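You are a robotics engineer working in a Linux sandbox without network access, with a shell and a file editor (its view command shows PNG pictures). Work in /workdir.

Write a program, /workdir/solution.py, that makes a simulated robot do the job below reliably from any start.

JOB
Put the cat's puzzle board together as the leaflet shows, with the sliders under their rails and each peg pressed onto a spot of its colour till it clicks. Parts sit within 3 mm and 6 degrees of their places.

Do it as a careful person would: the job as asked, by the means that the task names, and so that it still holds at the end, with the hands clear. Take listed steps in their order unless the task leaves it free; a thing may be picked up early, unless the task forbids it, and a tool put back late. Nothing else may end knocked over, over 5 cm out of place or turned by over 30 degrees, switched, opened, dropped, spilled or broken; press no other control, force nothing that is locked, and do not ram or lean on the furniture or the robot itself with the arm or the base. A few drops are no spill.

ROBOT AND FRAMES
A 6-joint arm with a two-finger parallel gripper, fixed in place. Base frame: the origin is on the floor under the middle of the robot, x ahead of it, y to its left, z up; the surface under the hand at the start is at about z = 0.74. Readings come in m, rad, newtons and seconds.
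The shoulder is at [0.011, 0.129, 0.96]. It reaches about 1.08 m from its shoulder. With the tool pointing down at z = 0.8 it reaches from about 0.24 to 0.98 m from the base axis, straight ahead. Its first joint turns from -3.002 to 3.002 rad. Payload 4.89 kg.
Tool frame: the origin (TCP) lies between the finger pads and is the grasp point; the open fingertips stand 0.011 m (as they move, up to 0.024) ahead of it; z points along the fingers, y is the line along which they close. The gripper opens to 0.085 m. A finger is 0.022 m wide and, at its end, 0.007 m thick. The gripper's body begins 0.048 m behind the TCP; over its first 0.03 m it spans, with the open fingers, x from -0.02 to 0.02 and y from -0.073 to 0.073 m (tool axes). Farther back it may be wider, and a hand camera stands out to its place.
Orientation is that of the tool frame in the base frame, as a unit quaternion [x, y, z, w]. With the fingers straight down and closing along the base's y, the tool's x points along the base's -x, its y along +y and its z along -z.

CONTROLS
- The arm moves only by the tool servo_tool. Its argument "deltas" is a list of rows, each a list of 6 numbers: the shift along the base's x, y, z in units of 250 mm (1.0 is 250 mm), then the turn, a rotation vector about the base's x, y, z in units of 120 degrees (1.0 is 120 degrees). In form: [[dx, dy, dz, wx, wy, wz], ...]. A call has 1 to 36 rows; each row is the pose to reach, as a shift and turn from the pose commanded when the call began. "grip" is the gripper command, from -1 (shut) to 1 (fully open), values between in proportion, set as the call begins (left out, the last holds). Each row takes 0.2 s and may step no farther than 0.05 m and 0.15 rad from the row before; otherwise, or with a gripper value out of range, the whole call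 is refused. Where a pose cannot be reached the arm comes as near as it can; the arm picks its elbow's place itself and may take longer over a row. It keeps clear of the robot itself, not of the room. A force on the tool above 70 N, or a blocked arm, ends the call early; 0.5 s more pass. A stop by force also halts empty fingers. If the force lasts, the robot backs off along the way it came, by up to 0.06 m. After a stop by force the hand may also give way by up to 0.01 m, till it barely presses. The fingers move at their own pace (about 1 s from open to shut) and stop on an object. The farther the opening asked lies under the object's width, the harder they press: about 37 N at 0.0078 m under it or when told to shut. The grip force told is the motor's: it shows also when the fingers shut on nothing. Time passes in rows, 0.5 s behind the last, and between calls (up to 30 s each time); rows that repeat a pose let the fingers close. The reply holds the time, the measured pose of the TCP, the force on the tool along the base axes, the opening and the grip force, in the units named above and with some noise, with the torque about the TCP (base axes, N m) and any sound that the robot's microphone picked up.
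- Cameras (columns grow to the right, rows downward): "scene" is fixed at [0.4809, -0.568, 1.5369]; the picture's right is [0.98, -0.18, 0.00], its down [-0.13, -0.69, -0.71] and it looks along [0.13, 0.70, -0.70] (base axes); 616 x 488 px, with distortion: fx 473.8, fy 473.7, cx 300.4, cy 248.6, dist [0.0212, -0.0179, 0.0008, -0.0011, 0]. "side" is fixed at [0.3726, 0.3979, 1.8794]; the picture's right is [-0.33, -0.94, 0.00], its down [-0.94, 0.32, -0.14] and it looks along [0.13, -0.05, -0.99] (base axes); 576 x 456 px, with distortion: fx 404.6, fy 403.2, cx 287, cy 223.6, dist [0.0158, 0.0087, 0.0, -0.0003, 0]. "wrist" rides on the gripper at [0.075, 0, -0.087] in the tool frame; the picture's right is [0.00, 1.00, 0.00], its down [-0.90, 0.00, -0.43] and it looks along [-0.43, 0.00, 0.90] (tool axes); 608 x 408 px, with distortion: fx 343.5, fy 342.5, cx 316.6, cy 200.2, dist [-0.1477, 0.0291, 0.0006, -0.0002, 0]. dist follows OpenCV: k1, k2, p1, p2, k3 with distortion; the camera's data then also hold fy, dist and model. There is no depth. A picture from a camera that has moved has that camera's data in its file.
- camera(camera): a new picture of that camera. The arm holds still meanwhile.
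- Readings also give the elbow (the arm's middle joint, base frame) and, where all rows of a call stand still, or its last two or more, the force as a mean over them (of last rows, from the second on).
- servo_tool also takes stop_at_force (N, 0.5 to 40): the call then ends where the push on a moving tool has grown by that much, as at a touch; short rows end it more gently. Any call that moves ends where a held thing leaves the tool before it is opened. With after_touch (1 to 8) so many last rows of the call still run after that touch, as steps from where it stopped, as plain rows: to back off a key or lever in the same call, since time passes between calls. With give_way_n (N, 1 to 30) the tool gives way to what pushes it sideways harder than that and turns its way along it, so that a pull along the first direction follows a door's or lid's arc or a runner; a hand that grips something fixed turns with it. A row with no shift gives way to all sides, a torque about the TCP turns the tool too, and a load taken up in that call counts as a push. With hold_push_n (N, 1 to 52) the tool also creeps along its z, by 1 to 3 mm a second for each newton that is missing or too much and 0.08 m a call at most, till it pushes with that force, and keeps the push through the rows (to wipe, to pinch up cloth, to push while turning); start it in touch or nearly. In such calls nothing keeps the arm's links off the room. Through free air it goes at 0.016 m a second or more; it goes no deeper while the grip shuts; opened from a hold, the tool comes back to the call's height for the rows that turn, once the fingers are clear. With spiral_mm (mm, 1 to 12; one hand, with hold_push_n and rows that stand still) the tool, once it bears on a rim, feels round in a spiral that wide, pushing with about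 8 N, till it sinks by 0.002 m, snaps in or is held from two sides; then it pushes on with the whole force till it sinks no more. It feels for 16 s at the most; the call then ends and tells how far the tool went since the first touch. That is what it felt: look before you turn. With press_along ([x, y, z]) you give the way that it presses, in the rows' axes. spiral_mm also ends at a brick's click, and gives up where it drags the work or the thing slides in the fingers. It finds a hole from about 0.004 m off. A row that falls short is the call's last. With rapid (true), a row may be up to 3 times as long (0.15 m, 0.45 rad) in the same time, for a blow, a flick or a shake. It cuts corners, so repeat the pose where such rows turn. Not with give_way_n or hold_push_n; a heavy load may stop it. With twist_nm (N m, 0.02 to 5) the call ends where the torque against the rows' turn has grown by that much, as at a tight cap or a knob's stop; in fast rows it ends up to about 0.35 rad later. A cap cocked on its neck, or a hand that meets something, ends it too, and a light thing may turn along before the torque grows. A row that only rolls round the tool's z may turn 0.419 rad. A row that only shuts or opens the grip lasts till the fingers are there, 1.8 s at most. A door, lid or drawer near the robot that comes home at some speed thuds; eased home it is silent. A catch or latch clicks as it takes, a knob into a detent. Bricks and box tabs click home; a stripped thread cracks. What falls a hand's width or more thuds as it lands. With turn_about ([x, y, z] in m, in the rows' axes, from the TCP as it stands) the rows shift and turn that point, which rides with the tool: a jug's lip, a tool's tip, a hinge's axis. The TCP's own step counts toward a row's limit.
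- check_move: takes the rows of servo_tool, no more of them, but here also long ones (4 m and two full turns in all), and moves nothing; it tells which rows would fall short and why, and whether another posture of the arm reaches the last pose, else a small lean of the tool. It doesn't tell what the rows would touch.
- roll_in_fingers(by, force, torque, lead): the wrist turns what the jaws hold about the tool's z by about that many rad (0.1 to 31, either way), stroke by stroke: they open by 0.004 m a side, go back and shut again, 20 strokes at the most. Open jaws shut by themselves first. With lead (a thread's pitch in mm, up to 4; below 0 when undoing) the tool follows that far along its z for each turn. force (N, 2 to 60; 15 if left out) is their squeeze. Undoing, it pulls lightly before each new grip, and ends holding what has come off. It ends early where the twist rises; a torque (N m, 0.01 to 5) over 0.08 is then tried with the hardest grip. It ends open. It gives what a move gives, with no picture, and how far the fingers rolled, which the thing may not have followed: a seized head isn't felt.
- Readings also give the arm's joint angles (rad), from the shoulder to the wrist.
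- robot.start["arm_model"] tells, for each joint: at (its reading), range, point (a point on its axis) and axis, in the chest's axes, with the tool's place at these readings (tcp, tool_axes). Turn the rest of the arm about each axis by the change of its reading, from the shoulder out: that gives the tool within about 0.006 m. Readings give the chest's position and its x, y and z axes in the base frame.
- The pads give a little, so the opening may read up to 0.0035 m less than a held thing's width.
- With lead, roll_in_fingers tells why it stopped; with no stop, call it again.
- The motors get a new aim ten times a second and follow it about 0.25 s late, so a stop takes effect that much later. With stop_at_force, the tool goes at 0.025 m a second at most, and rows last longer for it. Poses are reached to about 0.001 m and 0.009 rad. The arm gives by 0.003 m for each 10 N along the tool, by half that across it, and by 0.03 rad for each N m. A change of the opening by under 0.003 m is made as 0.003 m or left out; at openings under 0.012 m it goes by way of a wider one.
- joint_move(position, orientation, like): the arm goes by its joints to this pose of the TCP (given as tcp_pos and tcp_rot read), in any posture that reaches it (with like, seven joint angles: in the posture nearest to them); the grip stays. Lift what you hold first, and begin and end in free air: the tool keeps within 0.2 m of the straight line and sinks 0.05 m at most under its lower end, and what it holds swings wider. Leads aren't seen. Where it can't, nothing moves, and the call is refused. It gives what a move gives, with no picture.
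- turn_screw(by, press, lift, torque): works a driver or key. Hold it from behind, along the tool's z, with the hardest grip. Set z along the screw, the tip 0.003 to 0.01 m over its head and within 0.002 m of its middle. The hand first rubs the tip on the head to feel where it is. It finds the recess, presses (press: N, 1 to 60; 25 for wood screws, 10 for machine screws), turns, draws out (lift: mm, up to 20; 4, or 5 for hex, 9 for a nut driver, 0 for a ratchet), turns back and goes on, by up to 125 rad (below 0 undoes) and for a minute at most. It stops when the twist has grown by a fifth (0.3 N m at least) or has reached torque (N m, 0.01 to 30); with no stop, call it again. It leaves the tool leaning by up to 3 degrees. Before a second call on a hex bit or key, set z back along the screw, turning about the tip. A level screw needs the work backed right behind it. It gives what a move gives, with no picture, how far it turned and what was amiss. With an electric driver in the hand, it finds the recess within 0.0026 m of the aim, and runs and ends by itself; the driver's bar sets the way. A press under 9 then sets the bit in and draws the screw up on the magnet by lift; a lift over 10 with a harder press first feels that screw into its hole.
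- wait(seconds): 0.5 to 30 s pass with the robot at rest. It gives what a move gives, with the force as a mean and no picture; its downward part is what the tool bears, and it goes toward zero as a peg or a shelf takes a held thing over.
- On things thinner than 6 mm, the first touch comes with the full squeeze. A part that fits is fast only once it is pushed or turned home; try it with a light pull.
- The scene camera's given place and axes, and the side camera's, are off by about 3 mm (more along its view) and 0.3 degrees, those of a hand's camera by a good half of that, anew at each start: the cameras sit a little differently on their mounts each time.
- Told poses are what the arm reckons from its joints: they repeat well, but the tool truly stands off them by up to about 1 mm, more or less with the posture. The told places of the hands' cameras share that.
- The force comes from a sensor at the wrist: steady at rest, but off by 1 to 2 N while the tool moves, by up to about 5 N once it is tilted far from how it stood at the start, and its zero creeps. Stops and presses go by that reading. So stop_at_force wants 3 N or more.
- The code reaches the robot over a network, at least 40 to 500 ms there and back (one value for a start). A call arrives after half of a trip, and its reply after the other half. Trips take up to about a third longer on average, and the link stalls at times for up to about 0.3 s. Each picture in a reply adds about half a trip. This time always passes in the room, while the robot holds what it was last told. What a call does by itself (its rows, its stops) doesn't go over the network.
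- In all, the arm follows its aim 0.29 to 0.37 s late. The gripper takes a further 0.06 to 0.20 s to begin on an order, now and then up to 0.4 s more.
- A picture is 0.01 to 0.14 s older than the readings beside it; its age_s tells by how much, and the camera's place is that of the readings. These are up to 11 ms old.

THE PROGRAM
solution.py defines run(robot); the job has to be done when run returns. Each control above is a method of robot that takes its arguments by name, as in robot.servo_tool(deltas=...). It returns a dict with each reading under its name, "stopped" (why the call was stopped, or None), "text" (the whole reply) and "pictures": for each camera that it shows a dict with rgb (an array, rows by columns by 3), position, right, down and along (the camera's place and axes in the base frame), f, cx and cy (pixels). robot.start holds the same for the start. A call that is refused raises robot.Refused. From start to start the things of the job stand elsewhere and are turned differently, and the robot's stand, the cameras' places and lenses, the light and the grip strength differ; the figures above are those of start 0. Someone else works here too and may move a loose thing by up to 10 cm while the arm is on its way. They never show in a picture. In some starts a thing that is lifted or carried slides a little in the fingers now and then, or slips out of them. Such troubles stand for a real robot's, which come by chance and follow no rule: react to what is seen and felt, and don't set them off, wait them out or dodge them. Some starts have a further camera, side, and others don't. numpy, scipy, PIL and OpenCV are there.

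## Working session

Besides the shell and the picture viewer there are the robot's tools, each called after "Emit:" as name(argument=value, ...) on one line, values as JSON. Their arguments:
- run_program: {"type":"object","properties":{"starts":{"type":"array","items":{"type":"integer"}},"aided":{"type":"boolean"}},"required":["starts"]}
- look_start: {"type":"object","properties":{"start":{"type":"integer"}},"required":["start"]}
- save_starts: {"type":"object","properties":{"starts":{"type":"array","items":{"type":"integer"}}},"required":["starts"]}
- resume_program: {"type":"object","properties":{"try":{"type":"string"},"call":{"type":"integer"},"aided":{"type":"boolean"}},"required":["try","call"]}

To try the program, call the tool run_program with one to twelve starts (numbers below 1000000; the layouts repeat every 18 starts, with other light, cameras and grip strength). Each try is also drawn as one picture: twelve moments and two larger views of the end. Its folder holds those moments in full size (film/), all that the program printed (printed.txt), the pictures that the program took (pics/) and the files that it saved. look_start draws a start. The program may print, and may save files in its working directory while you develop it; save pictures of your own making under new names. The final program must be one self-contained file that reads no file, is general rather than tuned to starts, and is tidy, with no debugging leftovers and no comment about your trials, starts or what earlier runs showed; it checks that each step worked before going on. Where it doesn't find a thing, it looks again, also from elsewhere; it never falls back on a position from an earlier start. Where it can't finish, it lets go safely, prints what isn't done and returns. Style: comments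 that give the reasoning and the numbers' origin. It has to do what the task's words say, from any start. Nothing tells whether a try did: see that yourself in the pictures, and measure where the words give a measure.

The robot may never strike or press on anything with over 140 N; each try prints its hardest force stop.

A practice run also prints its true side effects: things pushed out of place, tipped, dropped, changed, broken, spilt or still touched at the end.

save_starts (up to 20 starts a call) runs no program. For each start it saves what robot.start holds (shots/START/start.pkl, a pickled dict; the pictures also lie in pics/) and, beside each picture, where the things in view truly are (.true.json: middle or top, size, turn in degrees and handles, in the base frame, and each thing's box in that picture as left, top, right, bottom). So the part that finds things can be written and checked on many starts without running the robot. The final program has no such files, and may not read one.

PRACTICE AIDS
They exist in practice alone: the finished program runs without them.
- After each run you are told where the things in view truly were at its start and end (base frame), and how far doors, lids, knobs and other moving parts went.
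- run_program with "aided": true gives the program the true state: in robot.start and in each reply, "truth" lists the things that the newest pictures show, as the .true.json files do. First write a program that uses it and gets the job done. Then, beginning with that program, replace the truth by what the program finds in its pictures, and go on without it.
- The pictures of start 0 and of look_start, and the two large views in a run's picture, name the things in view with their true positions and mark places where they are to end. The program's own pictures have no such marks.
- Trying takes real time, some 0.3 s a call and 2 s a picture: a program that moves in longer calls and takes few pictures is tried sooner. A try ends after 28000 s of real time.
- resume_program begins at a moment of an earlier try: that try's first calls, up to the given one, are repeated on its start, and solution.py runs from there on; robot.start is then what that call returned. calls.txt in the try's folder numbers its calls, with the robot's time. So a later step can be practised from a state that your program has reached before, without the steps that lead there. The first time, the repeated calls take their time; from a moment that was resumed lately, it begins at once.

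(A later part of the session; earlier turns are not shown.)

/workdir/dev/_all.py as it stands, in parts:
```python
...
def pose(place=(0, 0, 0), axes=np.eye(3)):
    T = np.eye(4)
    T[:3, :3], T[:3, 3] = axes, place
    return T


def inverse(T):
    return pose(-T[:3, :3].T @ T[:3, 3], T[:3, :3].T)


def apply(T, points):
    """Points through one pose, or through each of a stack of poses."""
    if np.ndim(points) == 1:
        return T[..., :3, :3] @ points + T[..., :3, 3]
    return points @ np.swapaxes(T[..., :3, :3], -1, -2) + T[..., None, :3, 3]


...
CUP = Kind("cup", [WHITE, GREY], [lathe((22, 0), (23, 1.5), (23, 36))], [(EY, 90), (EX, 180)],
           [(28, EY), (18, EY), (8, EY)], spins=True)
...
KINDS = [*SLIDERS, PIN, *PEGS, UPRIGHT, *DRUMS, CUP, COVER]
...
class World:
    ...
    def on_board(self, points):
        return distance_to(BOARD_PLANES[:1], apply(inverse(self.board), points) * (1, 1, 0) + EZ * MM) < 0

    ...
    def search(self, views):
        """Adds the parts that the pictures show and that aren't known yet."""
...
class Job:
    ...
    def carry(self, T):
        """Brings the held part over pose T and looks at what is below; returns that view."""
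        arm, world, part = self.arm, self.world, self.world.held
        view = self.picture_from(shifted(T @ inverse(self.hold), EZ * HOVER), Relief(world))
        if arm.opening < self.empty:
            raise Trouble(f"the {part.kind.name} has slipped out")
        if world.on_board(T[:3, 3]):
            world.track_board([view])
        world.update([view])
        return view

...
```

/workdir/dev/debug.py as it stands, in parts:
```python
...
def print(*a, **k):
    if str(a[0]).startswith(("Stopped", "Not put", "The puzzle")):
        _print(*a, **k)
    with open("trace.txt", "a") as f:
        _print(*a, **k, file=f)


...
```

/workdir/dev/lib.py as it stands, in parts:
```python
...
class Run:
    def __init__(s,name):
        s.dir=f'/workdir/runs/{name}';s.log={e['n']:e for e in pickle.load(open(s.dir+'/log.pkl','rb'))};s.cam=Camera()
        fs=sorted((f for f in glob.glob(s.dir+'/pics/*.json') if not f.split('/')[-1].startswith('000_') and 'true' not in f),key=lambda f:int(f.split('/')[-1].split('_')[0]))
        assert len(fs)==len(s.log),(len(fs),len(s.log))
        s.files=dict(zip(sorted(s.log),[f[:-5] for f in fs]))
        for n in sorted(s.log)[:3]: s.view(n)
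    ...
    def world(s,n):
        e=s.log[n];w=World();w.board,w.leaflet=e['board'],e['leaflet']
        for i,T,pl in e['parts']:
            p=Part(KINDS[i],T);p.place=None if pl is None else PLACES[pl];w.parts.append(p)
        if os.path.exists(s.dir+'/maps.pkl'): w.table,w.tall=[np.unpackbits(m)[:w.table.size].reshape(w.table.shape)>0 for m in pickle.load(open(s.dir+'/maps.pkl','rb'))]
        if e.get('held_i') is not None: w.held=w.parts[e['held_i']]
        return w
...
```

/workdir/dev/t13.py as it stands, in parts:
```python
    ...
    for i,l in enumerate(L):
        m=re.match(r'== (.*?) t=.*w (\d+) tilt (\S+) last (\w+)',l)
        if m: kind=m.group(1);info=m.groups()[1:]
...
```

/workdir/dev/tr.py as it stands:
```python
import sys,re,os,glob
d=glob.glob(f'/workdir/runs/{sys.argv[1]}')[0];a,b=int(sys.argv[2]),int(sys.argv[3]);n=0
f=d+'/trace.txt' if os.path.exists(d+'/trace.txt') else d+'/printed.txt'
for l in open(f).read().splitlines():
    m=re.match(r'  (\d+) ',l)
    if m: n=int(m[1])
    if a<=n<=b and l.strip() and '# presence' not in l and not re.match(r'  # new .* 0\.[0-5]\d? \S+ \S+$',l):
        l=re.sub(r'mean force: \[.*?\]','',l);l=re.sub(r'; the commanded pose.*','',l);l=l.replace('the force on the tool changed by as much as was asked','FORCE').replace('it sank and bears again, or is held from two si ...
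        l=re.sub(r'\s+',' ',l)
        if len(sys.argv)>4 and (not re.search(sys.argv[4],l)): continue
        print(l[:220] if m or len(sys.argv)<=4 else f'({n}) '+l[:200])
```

View /workdir/dev/v/p.png

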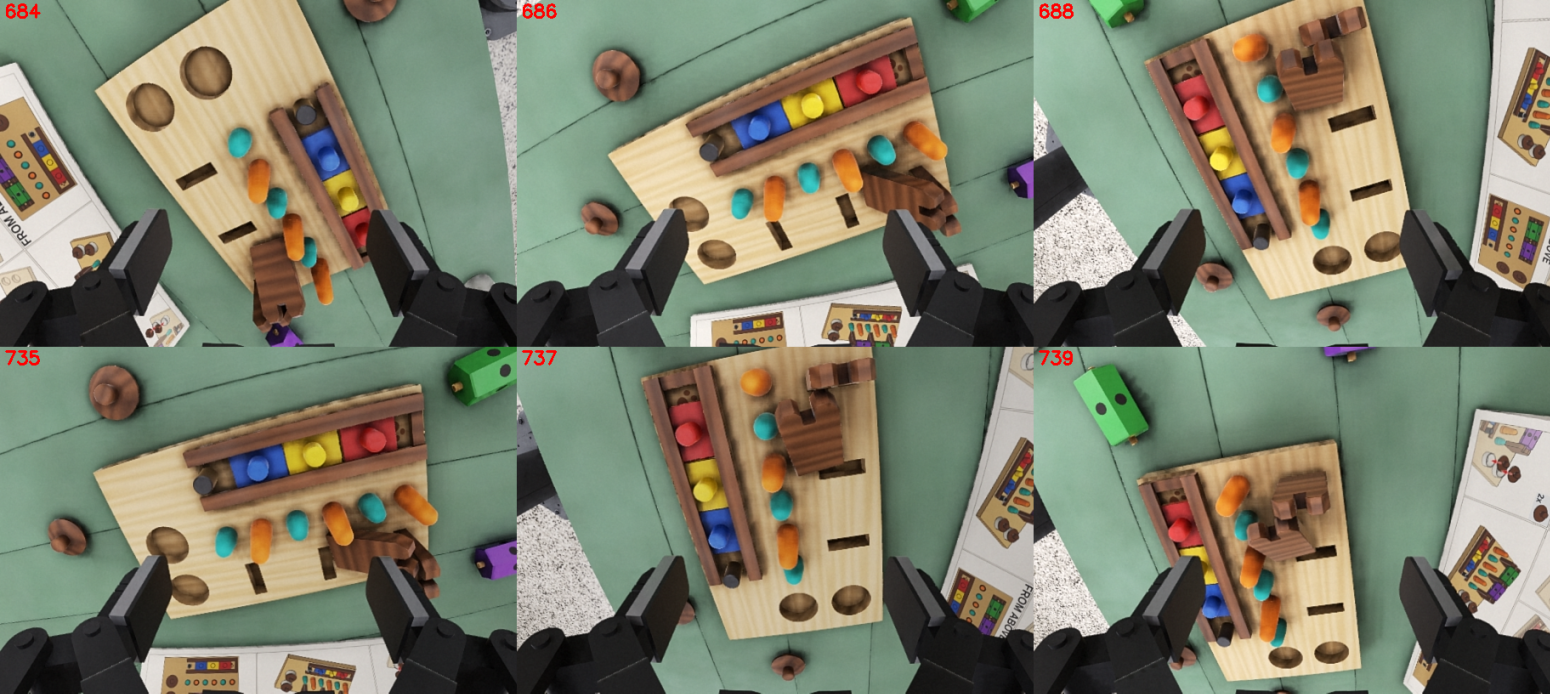

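```bash
cd /workdir/dev; python tr.py 045_start116 356 700 '# (new|gone|lean|TRUE|held)|==|Setback|FORCED' | cut -c1-150 | head -60; python - <<'E'
import glob,re,numpy as np
for f in sorted(glob.glob('/workdir/runs/0*/trace.txt')):
    last=None
    for l in open(f):
        m=re.search(r'TRUE held (.*?) d=.*in tool \[(.*?)\] tilt (\S+) for (\S+)',l)
        if l.startswith('=='): last=None
        if m:
            d=np.array(m[2].split(),float)
            if np.linalg.norm(d)>4.5 and last is None:
                last=1; print(f.split('/')[-2],m[1],d,m[3],m[4])
E
```

```text
(359) FORCED DROP orange peg on board
(362) Setback: the held thing left the tool
(375)  # new orange peg at [887.5 84.9 775.8] tilt 94 0.64 0.96 1.0
(375) == orange peg t=780.4 call 375 cost 5.1 w 22 tilt 4>4 last False at [887. 85. 776.]
(384) FORCED DROP orange peg on board
(387) Setback: the held thing left the tool
(400)  # new orange peg at [829.9 70.4 775.8] tilt 94 0.68 0.98 1.0
(400) == orange peg t=830.4 call 400 cost 3.7 w 22 tilt 44>50 last False at [ 623. -473. 752.]
(412)  # TRUE held orange peg d=[148.1 387.9 -5.9] in tool [163.8 322.2 204.4] tilt 0 for 0
(415) == orange peg t=865.0 call 415 cost 0.7 w 21 tilt 0>0 last True at [ 714. -218. 740.]
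(425) Setback: row 4: the held thing left the tool
(438)  # new orange peg at [ 723.8 -192.3 751.8] tilt 94 0.97 0.99 1.0
(438) == orange peg t=908.0 call 438 cost 4.0 w 22 tilt 44>50 last False at [ 724. -192. 752.]
(451)  # TRUE held orange peg d=[144.1 375.9 -5.8] in tool [ 45. 397.6 -44.6] tilt 0 for 0
(454) == orange peg t=946.7 call 454 cost 1.0 w 21 tilt 10>10 last True at [ 718. -206. 740.]
(466)  # TRUE held orange peg d=[ 6.8 73.1 -39.1] in tool [-7.7 73.4 38.3] tilt 0 for 0
(466)  # held d=[ 0.1 -0. 0.3] r=[-0. 0.1 0. ] 0.44 -0.09 -0.02 -0.31
(466) Setback: the orange peg has shifted in the jaws
(470)  # TRUE held orange peg d=[ 43.8 77.8 -133.4] in tool [ 46.6 76.1 133.4] tilt 0 for 10
(472)  # TRUE held orange peg d=[ 71.5 159.6 -133.8] in tool [-130.5 116.4 133.8] tilt 0 for 10
(474)  # TRUE held orange peg d=[ -8.3 194. -133.8] in tool [-186. -55.8 133.8] tilt 0 for 10
(478)  # TRUE held orange peg d=[143.6 375.7 -6.2] in tool [ 61.4 397.1 17.1] tilt 0 for 0
(488)  # leaning orange peg at [829.8 70.6 775.8] tilt 94 0.66 0.66
(488) == orange peg t=1017.1 call 488 cost 1.7 w 21 tilt 0>0 last True at [ 718. -206. 740.]
(499)  # TRUE held orange peg d=[ 5.7 72.7 -38.8] in tool [ 51.4 -51.7 38.8] tilt 0 for 0
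(499)  # held d=[0.1 0.6 0.2] r=[ 0. -0.1 0. ] 0.37 0.44 -0.41 -0.2
(499) Setback: the orange peg has shifted in the jaws
(503)  # TRUE held orange peg d=[ -6.2 74.1 -132.8] in tool [ 68.9 -27.8 132.8] tilt 0 for 0
(505)  # TRUE held orange peg d=[ 70.5 109.7 -133.6] in tool [-23.9 128.2 133.6] tilt 0 for 0
(507)  # TRUE held orange peg d=[ 41. 189.1 -133.1] in tool [-186.9 50. 133.1] tilt 0 for 0
(511)  # TRUE held orange peg d=[144. 376.5 -6.4] in tool [ 63.5 398.1 6.4] tilt 0 for 0
(521)  # leaning orange peg at [829.7 70. 775.8] tilt 94 0.57 0.57
(521) == orange peg t=1089.7 call 521 cost 2.0 w 21 tilt 10>10 last True at [ 718. -206. 740.]
(529) FORCED DROP orange peg on board
(532) Setback: the held thing left the tool
(545)  # leaning orange peg at [829.2 70.8 775.8] tilt 94 0.57 0.57
(545)  # new orange peg at [821.7 38.8 788.1] tilt 96 0.83 0.97 1.0
(545) == orange peg t=1140.3 call 545 cost 8.4 w 22 tilt 14>16 last False at [822. 39. 788.]
(556)  # TRUE held orange peg d=[204.1 96.5 13.6] in tool [-192.5 96.5 -69.3] tilt 0 for 94
(559) == orange peg t=1169.5 call 559 cost 5.0 w 22 tilt 44>50 last False at [687. 74. 752.]
(571)  # TRUE held orange peg d=[204. 96. -6.6] in tool [-17.2 224.7 -10.2] tilt 0 for 0
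(574) == orange peg t=1200.3 call 574 cost 2.0 w 21 tilt 10>10 last True at [658. 74. 740.]
(586)  # TRUE held orange peg d=[ 6.4 72.7 -39.2] in tool [-58.1 51.2 29.6] tilt 0 for 0
(586)  # held d=[0.2 0.1 0.3] r=[-0.1 0.1 0. ] 0.52 -0.25 -0.02 -0.36
(586) Setback: the orange peg has shifted in the jaws
(590)  # TRUE held orange peg d=[ 7.9 197.3 -133.3] in tool [-196. -23.5 133.3] tilt 0 for 10
(592)  # TRUE held orange peg d=[ 76.8 143.8 -133.9] in tool [-99.5 129.1 133.9] tilt 0 for 10
(594)  # TRUE held orange peg d=[ 29. 70.9 -133.3] in tool [ 61.3 45.9 133.3] tilt 0 for 10
(597)  # TRUE held orange peg d=[203.4 79.7 -6.2] in tool [-135.3 170.7 -17.6] tilt 0 for 0
(607)  # leaning orange peg at [829.1 70.4 775.8] tilt 94 0.59 0.59
(607) == orange peg t=1265.4 call 607 cost 2.6 w 21 tilt 10>10 last True at [659. 90. 740.]
(617)  # TRUE held orange peg d=[ 6.6 73.2 -39. ] in tool [-79.2 -0.7 25.6] tilt 0 for 0
(617)  # held d=[-0. -0.1 0.3] r=[-0.1 -0. -0. ] 0.38 0.08 0.06 -0.28
(617) Setback: the orange peg has shifted in the jaws
(621)  # TRUE held orange peg d=[ 42.9 190.3 -133.5] in tool [-188.5 50.3 133.5] tilt 0 for 10
(623)  # TRUE held orange peg d=[ 72.3 108.7 -133.4] in tool [-24.9 128.2 133.4] tilt 0 for 10
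(625)  # TRUE held orange peg d=[ -6.3 72.6 -133.7] in tool [ 67.3 -28. 133.7] tilt 0 for 10
(629)  # TRUE held orange peg d=[144.2 376.2 -6.1] in tool [ 61.2 397.9 17. ] tilt 0 for 0
(639)  # leaning orange peg at [829.1 70.5 775.8] tilt 94 0.57 0.57
(639) == orange peg t=1334.8 call 639 cost 2.3 w 21 tilt 0>0 last True at [ 718. -206. 740.]
009_start0 teal peg [-210.5 -432.7   30.4] 100 100
009_start0 teal peg [ -87.8 -469.4  -47.7] 100 0
009_start0 teal peg [342.8 109.3  70. ] 100 0
009_start0 teal peg [-89.  -69.7 -48.7] 100 0
009_start0 teal peg [  16.7 -432.9   69.9] 100 0
009_start0 orange peg [-58.1 163.7  25.4] 94 94
009_start0 orange peg [-46.7 114.  132.1] 94 0
009_start0 orange peg [-132.2  122.2   82.3] 94 0
009_start0 orange peg [ 55.5 178.5 -57.6] 1 0
009_start0 orange peg [ 64.1 -36.1  38.6] 1 0
009_start0 upright [ 0.5  0.3 13.8] 3 0
009_start10 teal peg [-30.3 266.1  43.9] 6 0
009_start10 teal peg [-1.4 72.9 38.2] 6 0
009_start10 teal peg [286.3 522.   -2.2] 4 100
009_start10 teal peg [-202.8  509.2 -233.5] 4 0
009_start10 teal peg [ 37.  142.4  38. ] 4 0
009_start10 orange peg [-227.1  -27.6    2.9] 0 94
009_start10 orange peg [-21.7 227.4 -17.4] 0 0
009_start10 orange peg [63.4 36.3 39.1] 0 0
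009_start10 orange peg [307.3 104.3 375.2] 0 0
009_start10 orange peg [127.4  72.9  38.5] 0 0
009_start10 upright [ 1.  -0.3 22.7] 1 0
009_start11 teal peg [-162.6 -130.4 -135.8] 100 0
009_start11 teal peg [-586.1 -163.9   70.2] 100 0
009_start11 teal peg [-161.7 -134.2 -134.8] 100 0
009_start11 teal peg [ 164.9 -512.7   70.1] 100 0
009_start11 orange peg [-150.4  352.3 -103.5] 94 0
009_start11 orange peg [  44.6 -217.2   81.9] 94 0
009_start11 orange peg [159.6 283.7  -2.3] 0 94
009_start11 orange peg [ 54.1 317.5 -54.5] 0 0
009_start11 orange peg [63.6 35.4 38.6] 0 0
009_start12 teal peg [-141.9  294.3 -110.8] 100 0
009_start12 teal peg [ 183.1 -128.8   70.1] 100 0
009_start12 teal peg [ 171.5 -226.2  -31.5] 0 100
009_start12 teal peg [ 116.2  226.7 -129.3] 0 0
009_start12 teal peg [73.9  0.6 39.1] 0 0
009_start12 orange peg [ 197.2  393.8 -226.8] 5 0
009_start12 orange peg [65.5 39.3 37.9] 5 0
009_start12 orange peg [ 467.5   66.2 -148.8] 4 94
009_start13 teal peg [ 43.6 165.6  -1.2] 0 100
009_start13 teal peg [ 32.8 165.1 -29.7] 0 0
009_start13 teal peg [-19.4 -72.2  38.8] 0 0
009_start13 teal peg [ 44.4 164.8  -0.7] 0 100
009_start13 teal peg [   1.1 -148.3   38.6] 0 0
009_start14 teal peg [-49.9 341.2  29.5] 100 100
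009_start14 teal peg [-188.8   39.   282.4] 100 0
009_start14 teal peg [-261.5 -385.    69.9] 100 0
009_start14 teal peg [212.8 429.3  -0.7] 0 100
009_start14 teal peg [284.4 157.4 348.5] 0 0
009_start14 teal peg [74.8  0.7 39.1] 0 0
009_start14 orange peg [ 44.7 433.6 -44.9] 5 0
009_start14 orange peg [-66.5  37.9  37.9] 5 0
009_start14 orange peg [174.2 400.8  -1.9] 4 94
009_start14 orange peg [ 44.7 432.1 -44.9] 4 0
009_start14 orange peg [129.4  75.8  37.9] 4 0
009_start14 upright [0.  0.3 6.6] 0 0
009_start16 teal peg [-166.    67.5  255.5] 100 0
009_start16 teal peg [-332.4 -300.8   69.7] 100 0
009_start16 teal peg [-181.7  186.1   29.5] 100 100
009_start16 teal peg [-113.6  228.2  -78.2] 100 0
009_start16 teal peg [-261.3 -319.7   69.6] 100 0
009_start16 orange peg [ 54.6 170.5  75.6] 1 0
009_start16 orange peg [ 69.9 -18.8  39.1] 1 0
009_start16 orange peg [ 77.9 149.8 102.5] 1 0
009_start16 orange peg [142.1 -37.5  39. ] 1 0
009_start2 teal peg [  10.3 -106.    45.4] 100 0
009_start2 teal peg [-450.6 -158.5   70.1] 100 0
009_start2 teal peg [-59.2 -95.1  21.7] 100 100
009_start2 teal peg [ -46.3 -107.     2. ] 100 0
009_start2 teal peg [ 158.5 -449.1   70.6] 100 0
009_start2 teal peg [392.6 268.8  70. ] 100 0
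009_start2 teal peg [-54.2 -95.4  29.8] 100 100
009_start2 teal peg [  10.1 -106.8   44.7] 100 0
009_start2 teal peg [321.1 250.1  70. ] 100 0
009_start2 orange peg [ 6.2 -0.6 10.6] 126 94
009_start2 orange peg [450.5  91.4  17.5] 1 94
009_start2 orange peg [  96.2  434.5 -105. ] 1 0
009_start2 orange peg [-64.8  36.8  38.3] 1 0
009_start2 orange peg [ 85.5 449.4 -92.3] 1 0
009_start2 orange peg [127.6  74.6  39.3] 1 0
009_start2 cup [ 1.7  0.3 10.6] 0 0
009_start4 teal peg [ 229.1  133.9 -194.5] 0 100
009_start4 teal peg [ 90.2 300.3 -98.6] 0 0
009_start4 teal peg [-62.8  36.5  38.9] 0 0
009_start4 teal peg [137.8 504.4  23.2] 0 100
009_start4 teal peg [332.   -4.3 405.6] 0 0
009_start4 teal peg [ -39.3 -141.2   38.9] 0 0
009_start4 orange peg [-173.9 -144.3 -130.7] 94 0
009_start4 orange peg [  81.8 -435.3   82. ] 94 0
009_start4 orange peg [ 123.7  362.7 -138.2] 0 0
009_start4 orange peg [-63.1  35.6  38.6] 0 0
009_start5 yellow slider [ 1.5 -1.   5.7] 0 0
009_start5 teal peg [ -98.7 -229.6  175.4] 100 0
009_start5 teal peg [-603.2 -115.2   69.7] 100 0
009_start5 teal peg [-120.8  265.9   68. ] 1 100
009_start5 teal peg [-32.9 290.2  48.1] 1 0
009_start5 teal peg [-0.6 73.2 39.2] 1 0
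009_start5 orange peg [-21.7 402.7  36.1] 0 0
009_start5 orange peg [-64.   36.3  38.6] 0 0
009_start5 orange peg [ 22.4 389.  -17.1] 0 0
009_start5 orange peg [-128.4   73.2   39.2] 0 0
009_start5 upright [ 0.3 -1.3  4.6] 1 0
009_start6 teal peg [  66.5 -104.6   55.9] 100 100
009_start6 teal peg [ 39.2 -79.3 103.9] 100 0
009_start6 teal peg [-366.  -218.2   70. ] 100 0
009_start6 teal peg [ 414.6 -291.6   -1.6] 0 100
009_start6 teal peg [ 190.1  412.2 -217.1] 0 0
009_start6 teal peg [75.3 -0.8 39. ] 0 0
009_start6 orange peg [-37.  -21.  120.7] 94 0
009_start6 orange peg [ 394.5 -238.6   81.9] 94 0
009_start6 orange peg [-37.2 -21.  120.1] 94 0
009_start6 orange peg [-339.5 -185.4   82.1] 94 0
009_start8 teal peg [ 28.2 370.2 -24.4] 0 0
009_start8 teal peg [-0.4 73.4 39.6] 0 0
009_start8 teal peg [  1.5 408.3   7.5] 0 0
009_start8 teal peg [  0.8 147.5  38.9] 0 0
009_start8 orange peg [-127.4  101.1  161.6] 1 0
009_start8 orange peg [-63.9  36.2  38.6] 1 0
009_start8 orange peg [275.3 311.4 337.4] 1 0
009_start8 orange peg [128.  74.  39.] 1 0
010_start1 teal peg [ 91.3 187.8 -17.7] 0 100
010_start1 teal peg [-116.6   92.5  147.8] 0 0
010_start1 teal peg [-0.1 74.8 38.8] 0 0
010_start1 teal peg [229.4 377.   -0.9] 0 100
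010_start1 teal peg [200.6 304.6 248.9] 0 0
010_start1 teal peg [52.3 52.7 39.2] 0 0
010_start1 teal peg [-187.9   76.6   -1.3] 0 100
010_start1 teal peg [-19.7 203.2 -14. ] 0 0
010_start1 teal peg [  0.2 148.6  39. ] 0 0
010_start1 orange peg [ 149.   122.5 -102. ] 94 0
010_start1 orange peg [292.1  52.4  82.3] 94 0
010_start1 orange peg [-100.2 -279.    81.4] 94 0
010_start1 orange peg [ -6.8 329.1  17.6] 0 0
010_start1 orange peg [64.6 37.1 38.8] 0 0
010_start10 teal peg [-28.6 265.6  43.9] 0 0
010_start10 teal peg [ 0.4 72.9 38.9] 0 0
010_start10 teal peg [52.  51.6 39.1] 0 0
010_start10 teal peg [-52.   52.3  39.2] 0 0
010_start10 teal peg [287.  521.7  -1. ] 0 100
010_start10 teal peg [-202.9  510.1 -232.3] 0 0
010_start10 teal peg [ 38.  142.3  39. ] 0 0
010_start10 orange peg [-178.8  166.    -0.8] 1 94
010_start10 orange peg [-11.4 240.5  -4.8] 1 0
010_start10 orange peg [63.2 36.9 39.1] 1 0
010_start10 orange peg [-63.9  37.4  38.8] 0 0
010_start10 orange peg [307.3 105.8 376.1] 0 0
010_start10 orange peg [128.1  74.1  38.5] 0 0
010_start10 orange peg [-127.3   73.9   38.8] 0 0
010_start11 teal peg [-162.4 -129.7 -135.7] 100 0
010_start11 teal peg [-586.3 -165.    70.3] 100 0
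010_start11 teal peg [-105.4 -219.8   49. ] 100 100
010_start11 teal peg [-162.3 -129.8 -135.7] 100 0
010_start11 teal peg [ 164.9 -512.7   69.9] 100 0
010_start11 orange peg [-150.3  351.6 -102.6] 94 0
010_start11 orange peg [  43.9 -217.8   82.2] 94 0
010_start11 orange peg [159.9 283.5  -1.8] 0 94
010_start11 orange peg [ 54.3 317.4 -55.6] 0 0
010_start11 orange peg [63.7 35.4 39.3] 0 0
010_start12 teal peg [-204.6  -95.3  301.9] 100 0
010_start12 teal peg [ 183.1 -128.2   70.2] 100 0
010_start12 teal peg [-1.4 73.8 39.1] 0 0
010_start12 teal peg [51.8 52.4 39. ] 0 0
010_start12 teal peg [ 230.  -273.7   -0.9] 0 100
010_start12 teal peg [ 136.   293.1 -153. ] 0 0
010_start12 teal peg [ 37.4 142.6  39. ] 0 0
010_start12 orange peg [ 198.   391.  -225.9] 0 0
010_start12 orange peg [63.4 37.1 39.1] 0 0
010_start12 orange peg [ 387.7   63.9 -298.1] 0 94
010_start12 orange peg [ 197.7  391.7 -226.2] 0 0
010_start12 orange peg [127.7  74.7  39.3] 0 0
010_start13 teal peg [ 44.4 165.5  -1.2] 0 100
010_start13 teal peg [ 29.1 165.3 -26. ] 0 0
010_start13 teal peg [  1.3 -75.1  38.6] 0 0
010_start13 teal peg [ 43.7 165.3  -1.3] 0 100
010_start13 teal peg [ 29.1 165.2 -25.2] 0 0
010_start13 teal peg [   1.  -149.4   39.7] 0 0
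010_start13 orange peg [-114.1  -41.2  -59.7] 94 0
010_start13 orange peg [-188.9 -120.1   82.3] 94 0
010_start13 orange peg [ 98.5 -66.6 -41.3] 94 0
010_start13 orange peg [-224.3   -7.1   82. ] 94 0
010_start13 orange peg [-255.4 -155.8   82. ] 94 0
010_start15 teal peg [  68.4 -114.1   30.1] 100 100
010_start15 teal peg [  -4.9 -127.6   51.9] 100 0
010_start15 teal peg [-392.2 -163.    69.9] 100 0
010_start15 teal peg [ 163.6 -392.2   70. ] 100 0
010_start15 teal peg [181.7 119.  225.9] 0 0
010_start15 teal peg [-71.5 -19.8  38.7] 0 0
010_start15 orange peg [247.6 296.7   4.8] 1 94
010_start15 orange peg [ 108.7  351.  -120.1] 1 0
010_start15 orange peg [-64.1  36.   38.9] 1 0
010_start15 orange peg [63.6 37.9 39.1] 0 0
010_start15 orange peg [244.9 297.3 -39.3] 0 94
010_start15 orange peg [-18.1 385.   30.8] 0 0
010_start15 orange peg [127.4  74.6  39.2] 0 0
010_start17 teal peg [-243.3  109.2 -231.7] 100 0
010_start17 teal peg [ -95.1 -547.7   70.1] 100 0
010_start17 teal peg [-306.9 -543.1 -308.8] 100 0
010_start17 teal peg [ 475.9 -113.9   70.3] 100 0
010_start17 orange peg [ 149.6  376.7 -169.1] 1 0
010_start17 orange peg [-63.8  36.2  39.3] 1 0
010_start17 orange peg [63.5 36.3 39.2] 0 0
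010_start17 orange peg [-73.    0.   38.9] 0 0
010_start17 orange peg [196.1 334.2   0.6] 0 94
010_start17 orange peg [ 70.4 373.3 -74.8] 0 0
010_start17 orange peg [126.9  73.4  38.7] 0 0
010_start18 teal peg [-210.5 -433.    30. ] 100 100
010_start18 teal peg [ -87.9 -468.8  -47.6] 100 0
010_start18 teal peg [  17.1 -359.7   69.8] 100 0
010_start18 teal peg [  12.9 -117.3   30.2] 100 100
010_start18 teal peg [-86.  -62.7 -44.8] 100 0
010_start18 teal peg [  17.4 -434.4   69.6] 100 0
010_start18 orange peg [-259.9   50.8   11.4] 94 94
010_start18 orange peg [-114.6  115.5  212.4] 94 0
010_start18 orange peg [-108.2   -4.8   82.5] 94 0
010_start18 orange peg [ 24.3 191.5 -19.9] 0 0
010_start18 orange peg [ 64.5 -36.5  38.7] 0 0
010_start2 teal peg [-54.7 -95.3  29.9] 100 100
010_start2 teal peg [ -46.6 -106.4    2.5] 100 0
< truncated lines 279-499 >
...3_start208 orange peg [ 182.5  415.  -207.6] 0 0
033_start208 orange peg [128.8  73.4  38.7] 0 0
033_start214 teal peg [-165.5   62.6  254.7] 100 0
033_start214 teal peg [-331.  -300.9   70.4] 100 0
033_start214 teal peg [-11.2 223.9  44.2] 100 0
033_start214 teal peg [ 376.6 -168.3   70. ] 100 0
033_start214 orange peg [ 77.8 150.8 102.5] 0 0
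033_start214 orange peg [ 73.4 -19.2  39.3] 0 0
033_start214 orange peg [140.3 -27.1 177.6] 0 0
033_start214 orange peg [145.1 -38.9  39. ] 0 0
033_start244 teal peg [-30.6 268.1  46.4] 0 0
033_start244 teal peg [ 0.5 74.6 39.1] 0 0
033_start244 teal peg [339.5 481.7  -1.2] 0 100
033_start244 teal peg [-252.   448.2 -290.3] 0 0
033_start244 teal peg [148.7  -0.8  38.9] 0 0
033_start244 orange peg [ 219.6 -496.6   14.3] 94 94
033_start244 orange peg [308.7 -59.5 444.2] 94 0
033_start244 orange peg [ 155.9 -253.1   81.9] 94 0
033_start244 orange peg [265.8  96.8 325.7] 0 0
033_start244 orange peg [65.1 37.1 38.8] 0 0
033_start253 blue slider [-0.7  0.5  5. ] 0 0
033_start253 teal peg [229.7 376.6  -0.9] 0 100
033_start253 teal peg [ 84.8 423.7 -92. ] 0 0
033_start253 teal peg [ 0.  74.9 38.7] 0 0
033_start253 teal peg [-64.7 429.3  86.4] 0 0
033_start253 teal peg [149.    1.3  39.2] 0 0
033_start253 orange peg [ 149.1  122.2 -101.6] 94 0
033_start253 orange peg [291.5  51.6  81.5] 94 0
033_start253 orange peg [ 53.1 320.8 -54.5] 0 0
033_start253 orange peg [64.6 37.9 38.9] 0 0
033_start256 teal peg [ 135.5  253.4 -162.9] 0 100
033_start256 teal peg [  93.7  300.  -102.4] 0 0
033_start256 teal peg [-63.8  36.4  38.9] 0 0
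033_start256 teal peg [138.  299.2  -1. ] 0 100
033_start256 teal peg [206.3  30.4 255.1] 0 0
033_start256 teal peg [-128.3   73.    38.9] 0 0
033_start256 orange peg [-173.7 -144.2 -131.1] 94 0
033_start256 orange peg [  78.9 -432.9   81.7] 94 0
033_start256 orange peg [ 132.1  266.5 -147.6] 0 0
033_start256 orange peg [-63.9  36.8  38.9] 0 0
033_start256 upright [ 0.6 -0.7  5.3] 0 0
033_start270 blue slider [0.1 0.1 7.2] 0 0
033_start270 teal peg [-212.7 -424.7   -7.1] 100 100
033_start270 teal peg [ -89.5 -461.5  -48.6] 100 0
033_start270 teal peg [  17.8 -360.9   69.4] 100 0
033_start270 teal peg [-86.1 -62.2 -45. ] 100 0
033_start270 teal peg [  17.5 -434.3   69.8] 100 0
033_start270 orange peg [ 63.2 136.3  34.2] 94 94
033_start270 orange peg [ 30.6 150.8  40.1] 94 0
033_start270 orange peg [-108.7   -4.7   82.1] 94 0
033_start270 orange peg [ 53.3 178.7 -54.5] 0 0
033_start270 orange peg [ 65.2 -36.9  38.9] 0 0
033_start287 teal peg [-321.5  431.1  441. ] 100 0
033_start287 teal peg [ 505.6 -231.5   70.2] 100 0
033_start287 teal peg [ -21.3 -211.1   29.9] 100 100
033_start287 teal peg [-164.3   21.  -138.2] 100 0
033_start287 teal peg [-231.  -431.2   70. ] 100 0
033_start287 orange peg [ 180.6  400.  -205.6] 0 0
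033_start287 orange peg [-63.3  36.6  38.8] 0 0
033_start287 orange peg [273.8 399.3   6.4] 0 94
033_start287 orange peg [ 180.3  400.1 -206. ] 0 0
033_start287 orange peg [128.   73.3  39.1] 0 0
033_start298 teal peg [-28.4 265.4  43.9] 0 0
033_start298 teal peg [ 0.3 74.1 39.2] 0 0
033_start298 teal peg [338.2 481.5  -0.6] 0 100
033_start298 teal peg [-198.   516.  -226.5] 0 0
033_start298 teal peg [ 39.  141.5  38.4] 0 0
033_start298 orange peg [-226.   -26.1    2.3] 0 94
033_start298 orange peg [-21.3 225.8 -16. ] 0 0
033_start298 orange peg [63.6 37.3 38.9] 0 0
033_start298 orange peg [309.8  97.9 378.2] 0 0
033_start298 orange peg [127.6  74.1  38.8] 0 0
033_start51021 teal peg [ 0.8 74.1 39.2] 0 0
033_start51021 teal peg [160.3 257.7 200.5] 0 0
033_start51021 teal peg [ 39.6 142.9  39.1] 0 0
033_start51021 orange peg [-107.  -110.9   22.4] 94 94
033_start51021 orange peg [ -12.3 -127.5   91. ] 94 0
033_start51021 orange peg [ 511.8 -183.9   82.1] 94 0
033_start51021 orange peg [  -9.7 -133.9   87.4] 94 0
033_start51021 orange peg [ 447.5 -147.    81.4] 94 0
033_start723023 teal peg [-308.  -543.2 -309. ] 100 0
033_start723023 teal peg [-230.3 -503.    69.9] 100 0
033_start723023 teal peg [-161.4   21.  -134.9] 100 0
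033_start723023 teal peg [-230.1 -429.    70.2] 100 0
033_start723023 orange peg [ 181.7  400.4 -207.2] 0 0
033_start723023 orange peg [-65.2  38.2  39. ] 0 0
033_start723023 orange peg [276.5 400.6   5.7] 0 94
033_start723023 orange peg [ 181.5  400.2 -207.2] 0 0
033_start723023 orange peg [129.8  74.5  38.5] 0 0
037_start4006 teal peg [-29.2 265.9  43.2] 0 0
037_start4006 teal peg [75.2  0.3 39.2] 0 0
037_start4006 teal peg [ 521.5 -293.7   -1.2] 0 100
037_start4006 teal peg [ 191.1  523.9 -218.9] 0 0
037_start4006 teal peg [-149.1    1.    39.4] 0 0
037_start4006 orange peg [ 218.9 -496.2   14.5] 94 94
037_start4006 orange peg [308.6 -59.4 443.9] 94 0
037_start4006 orange peg [ 155.8 -251.6   81.8] 94 0
037_start4006 orange peg [-193.7  313.1 -222.1] 0 0
037_start4006 orange peg [64.6 37.7 39. ] 0 0
037_start4006 upright [ 0.9  0.4 11.8] 0 0
037_start77777 teal peg [-307.8 -542.2 -309. ] 100 0
037_start77777 teal peg [-234.3 -502.3   69.7] 100 0
037_start77777 teal peg [-163.9   21.2 -137.9] 100 0
037_start77777 teal peg [-234.  -428.8   70.1] 100 0
037_start77777 orange peg [ 182.4  398.9 -207.7] 0 0
037_start77777 orange peg [-64.8  36.9  38.9] 0 0
037_start77777 orange peg [276.1 399.    6.2] 0 94
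037_start77777 orange peg [ 181.4  398.8 -207.5] 0 0
037_start77777 orange peg [128.6  74.5  38.5] 0 0
039_start287 cup [ 3.3 -0.1 -3.4] 90 90
039_start4006 cup [ 3.6 -0.5 -3.5] 90 90
040_start4006 green drum [-1.2  1.  10.7] 25 180
041_start100 teal peg [-28.8 265.5  44.4] 0 0
041_start100 teal peg [ 0.3 74.3 38.2] 0 0
041_start100 teal peg [341.4 479.3  -1.5] 0 100
041_start100 teal peg [-250.5  449.5 -288.7] 0 0
041_start100 teal peg [143.  38.  39.] 0 0
041_start100 orange peg [-226.9  -25.7    2.3] 0 94
041_start100 orange peg [-69.4 256.2  92.3] 0 0
041_start100 orange peg [64.5 37.3 38.9] 0 0
041_start100 orange peg [309.9  98.1 379.6] 0 0
041_start100 orange peg [128.2  74.1  38.8] 0 0
041_start100 upright [ 0.1 -0.1 21.4] 2 0
041_start102 teal peg [115.8  70.5 194.9] 100 0
041_start102 teal peg [-208.4   79.7   69.8] 100 0
041_start102 teal peg [ 169.8 -227.8  -31.4] 0 100
041_start102 teal peg [ 117.5  225.4 -130.3] 0 0
041_start102 teal peg [ 73.7 -18.5  39.3] 0 0
041_start102 orange peg [492.9  63.1  21.3] 0 94
041_start102 orange peg [-188.     6.5  136.8] 0 50
041_start102 orange peg [   6.6 -345.   -13.6] 0 94
041_start102 orange peg [-210.9  -97.2  260.7] 0 0
041_start102 orange peg [65.4 37.8 38.8] 0 0
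041_start102 orange peg [489.1  58.9  20.9] 0 94
041_start102 orange peg [ 296.  -193.6 -343.9] 0 0
041_start102 orange peg [129.4  75.2  38.6] 0 0
041_start102 cup [-0.6  0.9  5. ] 0 0
041_start103 red slider [ 1.2 -0.7  4.6] 0 0
041_start103 teal peg [152.5 -10.3  -0.9] 0 100
041_start103 teal peg [ 59.  126.6 -61.6] 0 0
041_start103 teal peg [ -0.4 -74.6  39. ] 0 0
041_start103 teal peg [152.3  -9.7  -0.9] 0 100
041_start103 teal peg [ 58.8 126.5 -61.4] 0 0
041_start103 teal peg [149.1  -0.5  38.4] 0 0
041_start103 orange peg [-105.3  -45.2  -49. ] 94 0
041_start103 orange peg [-189.7 -118.3   81.6] 94 0
041_start103 orange peg [  28.5 -113.5   42. ] 94 0
041_start103 orange peg [-253.2 -155.2   82.2] 94 0
041_start104 teal peg [-50.5 341.3  29.9] 100 100
041_start104 teal peg [-191.7   40.4  286.5] 100 0
041_start104 teal peg [-440.1  149.8   70.4] 100 0
041_start104 teal peg [113.5 205.  145. ] 0 0
041_start104 teal peg [71.2 19.4 39. ] 0 0
041_start104 orange peg [180.8 353.1  -1.2] 0 94
041_start104 orange peg [-71.1 377.1  94.6] 0 0
041_start104 orange peg [-64.2  36.1  39.4] 0 0
041_start104 orange peg [203.5 324.7   1. ] 0 94
041_start104 orange peg [-110.9  337.9  141.6] 0 0
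041_start104 orange peg [127.9  73.7  39.1] 0 0
041_start105 teal peg [  -4.5 -127.9   52.2] 100 0
041_start105 teal peg [ 166.2 -390.9   70.2] 100 0
041_start105 teal peg [180.8 121.2 225.2] 2 0
041_start105 teal peg [ 0.2 75.4 38.9] 2 0
041_start105 orange peg [ 108.3  354.2 -120.5] 0 0
041_start105 orange peg [-64.4  37.8  38.9] 0 0
041_start105 orange peg [245.6 300.4 -39.1] 0 94
041_start105 orange peg [ 109.1  354.2 -120.8] 0 0
041_start105 orange peg [129.1  73.4  38.9] 0 0
041_start106 teal peg [-164.6   65.2  253.1] 100 0
041_start106 teal peg [ 376.3 -242.    70. ] 100 0
041_start106 teal peg [-14.1 223.5  41.2] 100 0
041_start106 teal peg [ 376.5 -167.5   69.5] 100 0
041_start106 orange peg [ 75.4 154.4  99.9] 0 0
041_start106 orange peg [ 70.7 -18.4  39.3] 0 0
041_start106 orange peg [138.9 -26.5 175.4] 0 0
041_start106 orange peg [141.9 -37.9  38.8] 0 0
041_start106 cup [ 0.1  0.3 -5.8] 13 0
041_start107 teal peg [-308.  -542.  -308.9] 100 0
041_start107 teal peg [-231.5 -504.6   69.7] 100 0
041_start107 teal peg [-163.5   21.2 -137.9] 100 0
041_start107 teal peg [-229.7 -432.1   70.1] 100 0
041_start107 orange peg [ 284.9  208.8 -329.6] 1 0
041_start107 orange peg [273.2 398.7   5.9] 1 94
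041_start107 orange peg [ 288.2  206.  -334.2] 1 0
041_start107 orange peg [64.7 37.6 39. ] 1 0
041_start108 teal peg [-212.8 -420.7   -7.3] 100 100
041_start108 teal peg [ -89.4 -457.9  -49.8] 100 0
041_start108 teal peg [-351.7   76.4   70. ] 100 0
041_start108 teal peg [-86.5 -62.4 -45.1] 100 0
041_start108 teal peg [  17.1 -433.4   69.8] 100 0
041_start108 orange peg [ 64.2 136.3  34.5] 94 94
041_start108 orange peg [ 29.9 150.9  40.4] 94 0
041_start108 orange peg [-107.4   -3.    81.7] 94 0
041_start108 orange peg [ 53.  178.  -53.7] 0 0
041_start108 orange peg [ 64.  -37.4  38.6] 0 0
041_start109 teal peg [422.  100.9 -75.4] 0 100
041_start109 teal peg [ 86.5 421.9 -93.2] 0 0
041_start109 teal peg [ 1.3 72.9 39.2] 0 0
041_start109 teal peg [ 86.  422.5 -92.8] 0 0
041_start109 teal peg [1.000e-01 1.463e+02 3.900e+01] 0 0
041_start109 orange peg [ 149.   117.9 -101.1] 94 0
041_start109 orange peg [294.8  55.5  81.9] 94 0
041_start109 orange peg [ 49.8 319.9 -49.8] 0 0
041_start109 orange peg [62.8 35.  39.1] 0 0
042_start107 orange peg [ 77.5 378.  -71.7] 0 0
042_start107 orange peg [128.3  74.2  39.2] 0 0
045_start110 teal peg [  10.1 -106.6   45.4] 100 0
045_start110 teal peg [-54.9 -95.2  31.9] 100 100
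045_start110 teal peg [  10.2 -106.6   45. ] 100 0
045_start110 teal peg [-394.8 -269.6   70.4] 100 0
045_start110 teal peg [ 81.3 -67.5 -39.1] 100 0
045_start110 teal peg [ 158.3 -376.7   70.3] 100 0
045_start110 orange peg [ 62.9 100.2   1.6] 94 0
045_start110 orange peg [-359.2 -303.1   81.9] 94 0
045_start110 orange peg [ 366.3   82.9 -119.3] 0 94
045_start110 orange peg [ 78.5 373.1 -84.6] 0 0
045_start110 orange peg [63.4 36.8 39.1] 0 0
045_start111 teal peg [ 33.5 234.4 -31.1] 0 0
045_start111 teal peg [ -0.4 -73.1  38.8] 0 0
045_start111 teal peg [ 78.2 127.9 102.9] 0 0
045_start111 teal peg [  -1.1 -146.9   38.6] 0 0
045_start111 orange peg [ 15.6 147.2 -23. ] 0 94
045_start111 orange peg [ -4.6 147.9  15.1] 0 0
045_start111 orange peg [-63.3 -35.6  39.2] 0 0
045_start111 orange peg [-89.9 118.3 -11.9] 0 94
045_start111 orange peg [ -4.3 147.9  14.9] 0 0
045_start111 orange peg [-127.   -73.5   38.9] 0 0
045_start112 teal peg [ 131.9  256.2 -158.9] 0 100
045_start112 teal peg [205.6  35.1 254.6] 0 0
045_start112 teal peg [-64.1  36.7  38.9] 0 0
045_start112 teal peg [133.8 300.6  -1.2] 0 100
045_start112 teal peg [205.5  34.5 254.4] 0 0
045_start112 teal peg [-127.8   73.8   38.8] 0 0
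045_start112 orange peg [-173.7 -140.  -130.3] 94 0
045_start112 orange peg [  78.7 -434.5   82.1] 94 0
045_start112 orange peg [ 132.4  269.5 -148.5] 0 0
045_start112 orange peg [-64.6  37.1  39.1] 0 0
045_start112 upright [ 0.5  0.  38.3] 0 0
045_start113 teal peg [-185.2 -147.6 -163.5] 100 0
045_start113 teal peg [ -33.4 -610.3   69.8] 100 0
045_start113 teal peg [ 52.3 117.  -14.3] 100 100
045_start113 teal peg [  9.9 122.7  35.4] 100 0
045_start113 teal peg [141.7  42.5  63.7] 100 0
045_start114 teal peg [  69.3 -112.2   57.1] 100 100
045_start114 teal peg [ 42.2 -87.  108.4] 100 0
045_start114 teal peg [-367.  -218.5   70.2] 100 0
045_start114 teal peg [ 405.  -292.1   -2. ] 3 100
045_start114 teal peg [ 189.   408.4 -218.2] 3 0
045_start114 teal peg [-74.1  -0.6  38.1] 3 0
045_start114 orange peg [-36.3 -26.7 119.5] 94 0
045_start114 orange peg [ 399.3 -235.8   81.9] 94 0
045_start114 orange peg [-36.6 -26.4 119.2] 94 0
045_start114 orange peg [-339.9 -191.2   81.6] 94 0
045_start114 upright [ 0.3  0.5 29.3] 10 0
045_start115 teal peg [-353.6   77.3   30.1] 100 100
045_start115 teal peg [ -78.8 -324.8  151.6] 100 0
045_start115 teal peg [ -80.8 -396.8   17.7] 100 100
045_start115 teal peg [-274.2 -131.7 -269.1] 100 0
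045_start115 teal peg [-122.6 -444.7   69.7] 100 0
045_start115 teal peg [323.7 131.9  -0.8] 0 100
045_start115 teal peg [ 35.1 347.2 -32.7] 0 0
045_start115 teal peg [18.4 70.9 38.9] 0 0
045_start115 orange peg [ -7.  220.7  31. ] 94 94
045_start115 orange peg [-88.8 102.  181.7] 94 0
045_start115 orange peg [-449.   -57.5   29.9] 94 94
045_start115 orange peg [-194.1 -274.3  307.5] 94 0
045_start115 orange peg [-447.5   82.8   82.3] 94 0
045_start115 orange peg [197.7 219.4 244.5] 0 0
045_start115 orange peg [-63.6  36.4  38.7] 0 0
045_start115 upright [-17.   12.2  33.1] 23 1
045_start116 teal peg [ 32.4 366.6 -29.4] 0 0
045_start116 teal peg [-0.5 73.1 38.8] 0 0
045_start116 teal peg [ 32.5 366.3 -29.5] 0 0
045_start116 teal peg [ -0.6 147.5  39. ] 0 0
045_start116 orange peg [-127.    99.9  160. ] 0 0
045_start116 orange peg [163.8 322.2 204.4] 0 0
045_start116 orange peg [ 45.  397.6 -44.6] 0 0
045_start116 orange peg [-7.7 73.4 38.3] 0 0
045_start116 orange peg [ 51.4 -51.7  38.8] 0 0
045_start116 orange peg [-192.5   96.5  -69.3] 0 94
045_start116 orange peg [-17.2 224.7 -10.2] 0 0
045_start116 orange peg [-58.1  51.2  29.6] 0 0
045_start116 orange peg [-79.2  -0.7  25.6] 0 0
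045_start116 orange peg [ 19.4 -70.3  39. ] 0 0
045_start117 teal peg [342.3  91.3 -61.4] 0 100
045_start117 teal peg [ 62.2 355.1 -64.3] 0 0
045_start117 teal peg [-1.1 73.2 39. ] 0 0
045_start117 teal peg [159.4 261.8 199.2] 0 0
045_start117 teal peg [-38.9 141.5  38.7] 0 0
045_start117 orange peg [-104.9 -104.2   50.1] 94 94
045_start117 orange peg [ -15.4 -124.8   94.4] 94 0
045_start117 orange peg [-415.3 -355.    82.2] 94 0
045_start117 orange peg [ -11.3 -132.7   89.6] 94 0
045_start117 orange peg [-351.  -318.6   81.9] 94 0
045_start117 orange peg [-4.1  0.4  3.1] 0 0
045_start302 teal peg [-54.4 333.   30. ] 100 100
045_start302 teal peg [-187.5   34.8  280.9] 100 0
045_start302 teal peg [-259.3 -386.9   69.8] 100 0
045_start302 teal peg [143.3 145.3 180.5] 0 0
045_start302 teal peg [-70.7  18.6  39.3] 0 0
045_start302 orange peg [ 15.1 380.5  -9.6] 0 0
045_start302 orange peg [-62.6  36.1  39.3] 0 0
045_start302 orange peg [180.5 351.6  -0.8] 0 94
045_start302 orange peg [ 57.1 386.8 -59.1] 0 0
045_start302 orange peg [126.4  73.2  39. ] 0 0
045_start302 green drum [12.3  0.   0.1] 177 0
```

```bash
cd /workdir/dev; cat > bench_make.py <<'E'
"""Collects drop events from aided runs: world before, the next six pictures, true pose."""
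from lib import *
import re
out=[]
pat=sys.argv[1] if len(sys.argv)>1 else '04[015]_*'
for d in sorted(glob.glob('/workdir/runs/'+pat)):
    name=d.split('/')[-1]
    if not os.path.exists(d+'/log.pkl') or not os.path.exists(d+'/maps.pkl'): continue
    try: R=Run(name)
    except Exception as e: print(name,'skip',e); continue
    n=0; kind=None; ev=[]
    for l in open(d+'/trace.txt'):
        m=re.match(r'  (\d+) ',l)
        if m: n=int(m[1])
        m=re.match(r'== (.*?) t=',l)
        if m: kind=m[1]
        if l.startswith('Setback') and ('left the tool' in l or 'slipped out' in l): ev.append((n,kind))
    for n,kind in ev:
        ns=[k for k in sorted(R.log) if k>n][:6]
        if len(ns)<6 or ns[-1]-ns[0]>14 or R.log[ns[0]]['held']: continue
        K=next(k for k in KINDS if k.name==kind); w=R.world(ns[0])
        ts={}
        for k in ns:
            for t in R.log[k]['truth'] or []:
                if all(x in t['name'] for x in kind.split()) and not (K is CUP and 'cover' in t['name']): ts[t['name']]=t
        known=[p.middle for p in w.parts if p.kind is K]
        new=[t for t in ts.values() if all(np.linalg.norm(m-t['centre'])>0.015 for m in known)]
        t=new[0] if len(new)==1 else None
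        on=None if t is None else bool(w.on_board(np.array(t['centre'])))
        print(len(out),name,n,kind,'on',on,None if t is None else (np.round(apply(inverse(w.board),np.array(t['centre']))*1000),t['tilt']))
        out.append(dict(run=name,ns=ns,kind=KINDS.index(K),truth=t,on=on))
pickle.dump(out,open(sys.argv[2] if len(sys.argv)>2 else 'bench.pkl','wb'))
E
python bench_make.py 2>&1 | cut -c1-120; nproc; df -h /workdir | tail -1
```

```text
0 041_start100 367 orange peg on None None
1 041_start100 561 purple drum on False (array([-226.,  -64.,   19.]), 0)
2 041_start100 586 purple drum on False (array([-305.,  -45.,   19.]), 60)
3 041_start100 587 purple drum on False (array([-305.,  -45.,   19.]), 60)
4 041_start100 676 cup on True (array([ 34., -27.,  52.]), 22)
5 041_start100 697 cup on True (array([ 34., -25.,  51.]), 16)
6 041_start100 722 cup on True (array([ -5., -25.,  52.]), 7)
7 041_start100 781 cover on False (array([216.,  12.,  15.]), 0)
8 041_start101 55 yellow slider on False (array([-158., -615., -726.]), 118)
9 041_start102 32 red slider on False (array([185., -51.,  14.]), 118)
10 041_start102 68 red slider on False (array([250.,  63.,  13.]), 0)
11 041_start102 388 orange peg on None None
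12 041_start102 434 orange peg on None None
13 041_start102 517 orange peg on None None
14 041_start102 662 purple drum on None None
15 041_start103 533 cup on True (array([118.,  -3.,  25.]), 0)
16 041_start103 558 cover on None None
17 041_start103 584 cover on None None
18 041_start103 631 cover on False (array([-217., -289.,   17.]), 128)
19 041_start104 55 yellow slider on True (array([125., -76.,  37.]), 0)
20 041_start104 104 blue slider on False (array([196., -90.,  13.]), 0)
21 041_start104 321 orange peg on False (array([200.,  26.,  10.]), 94)
22 041_start104 400 orange peg on None None
23 041_start105 58 red slider on True (array([ 88., -65.,  37.]), 0)
24 041_start105 150 stop pin on True (array([ 47., -64.,  28.]), 0)
25 041_start105 502 purple drum on False (array([159., 144.,  19.]), 60)
26 041_start105 523 purple drum on False (array([158., 144.,  19.]), 60)
27 041_start105 549 purple drum on False (array([ 73., 133.,  19.]), 60)
28 041_start106 386 upright on False (array([-58., 202.,  47.]), 28)
29 041_start106 529 cup on False (array([ 56., 119.,  23.]), 90)
30 041_start106 617 cup on True (array([106.,  16.,  42.]), 0)
31 041_start106 642 cup on True (array([120.,  -2.,  34.]), 40)
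32 041_start107 31 red slider on False (array([546.,  -4.,  13.]), 0)
33 041_start107 300 orange peg on None None
34 041_start107 322 orange peg on None None
35 041_start107 363 orange peg on None None
36 041_start108 466 purple drum on False (array([279.,  37.,  19.]), 0)
37 041_start108 532 cup on None None
38 041_start109 98 stop pin on False (array([ 199., -110.,    9.]), 90)
39 041_start109 160 teal peg on False (array([ 237., -104.,   10.]), 100)
40 041_start109 530 purple drum on True (array([-98., -31.,  54.]), 60)
41 045_start110 31 red slider on True (array([129., -59.,  37.]), 0)
42 045_start110 162 teal peg on None None
43 045_start110 350 orange peg on True (array([27.,  5., 34.]), 94)
44 045_start110 619 purple drum on True (array([-3., 64., 80.]), 9)
45 045_start110 659 purple drum on True (array([-75., -65.,  56.]), 172)
46 045_start110 681 purple drum on False (array([-249.,  -35.,   19.]), 0)
47 045_start110 773 green drum on False (array([-60., 227.,  19.]), 0)
48 045_start111 31 red slider on True (array([25.,  1., 38.]), 118)
49 045_start111 517 purple drum on True (array([-5., 63., 80.]), 8)
50 045_start111 558 purple drum on False (array([ -81.,  506., -721.]), 180)
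51 045_start112 426 upright on False (array([ -38., -141.,   22.]), 90)
52 045_start112 566 green drum on False (array([-195.,  -79.,   37.]), 79)
53 045_start112 645 cup on True (array([ 98., -76.,  42.]), 0)
54 045_start113 176 teal peg on True (array([124.,  -2.,  17.]), 100)
55 045_start114 151 teal peg on None None
56 045_start114 198 teal peg on False (array([260., -58.,  10.]), 100)
57 045_start114 540 upright on True (array([81., 73., 31.]), 90)
58 045_start115 98 blue slider on True (array([107., -77.,  37.]), 0)
59 045_start115 196 teal peg on None None
60 045_start115 396 orange peg on None None
61 045_start115 449 orange peg on None None
62 045_start115 564 orange peg on None None
63 045_start115 565 orange peg on None None
64 045_start115 681 upright on True (array([-96.,  41.,  63.]), 33)
65 045_start115 730 upright on True (array([-91.,  35.,  57.]), 47)
66 045_start115 768 upright on True (array([-85.,  39.,  57.]), 47)
67 045_start116 81 yellow slider on True (array([ 90., -63.,  37.]), 0)
68 045_start116 362 orange peg on None None
69 045_start116 387 orange peg on None None
70 045_start116 425 orange peg on None None
71 045_start116 532 orange peg on None None
72 045_start116 684 orange peg on None None
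73 045_start117 70 yellow slider on True (array([149., -65.,  37.]), 0)
74 045_start117 269 teal peg on None None
75 045_start117 347 orange peg on None None
76 045_start117 538 purple drum on None None
77 045_start117 580 purple drum on True (array([-5., 65., 79.]), 171)
78 045_start117 620 purple drum on True (array([-5., 64., 79.]), 161)
79 045_start300 99 stop pin on True (array([ 20., -21.,  45.]), 0)
80 045_start302 108 blue slider on False (array([183., -86.,  24.]), 35)
81 045_start302 362 orange peg on True (array([102., -87.,  34.]), 94)
82 045_start302 516 upright on None None
83 045_start302 668 green drum on False (array([-156.,  135.,   19.]), 180)
84 045_start302 708 green drum on False (array([-271.,  -92.,   19.]), 60)
2
/dev/vda        252G  4.1G   78G   5% /
```

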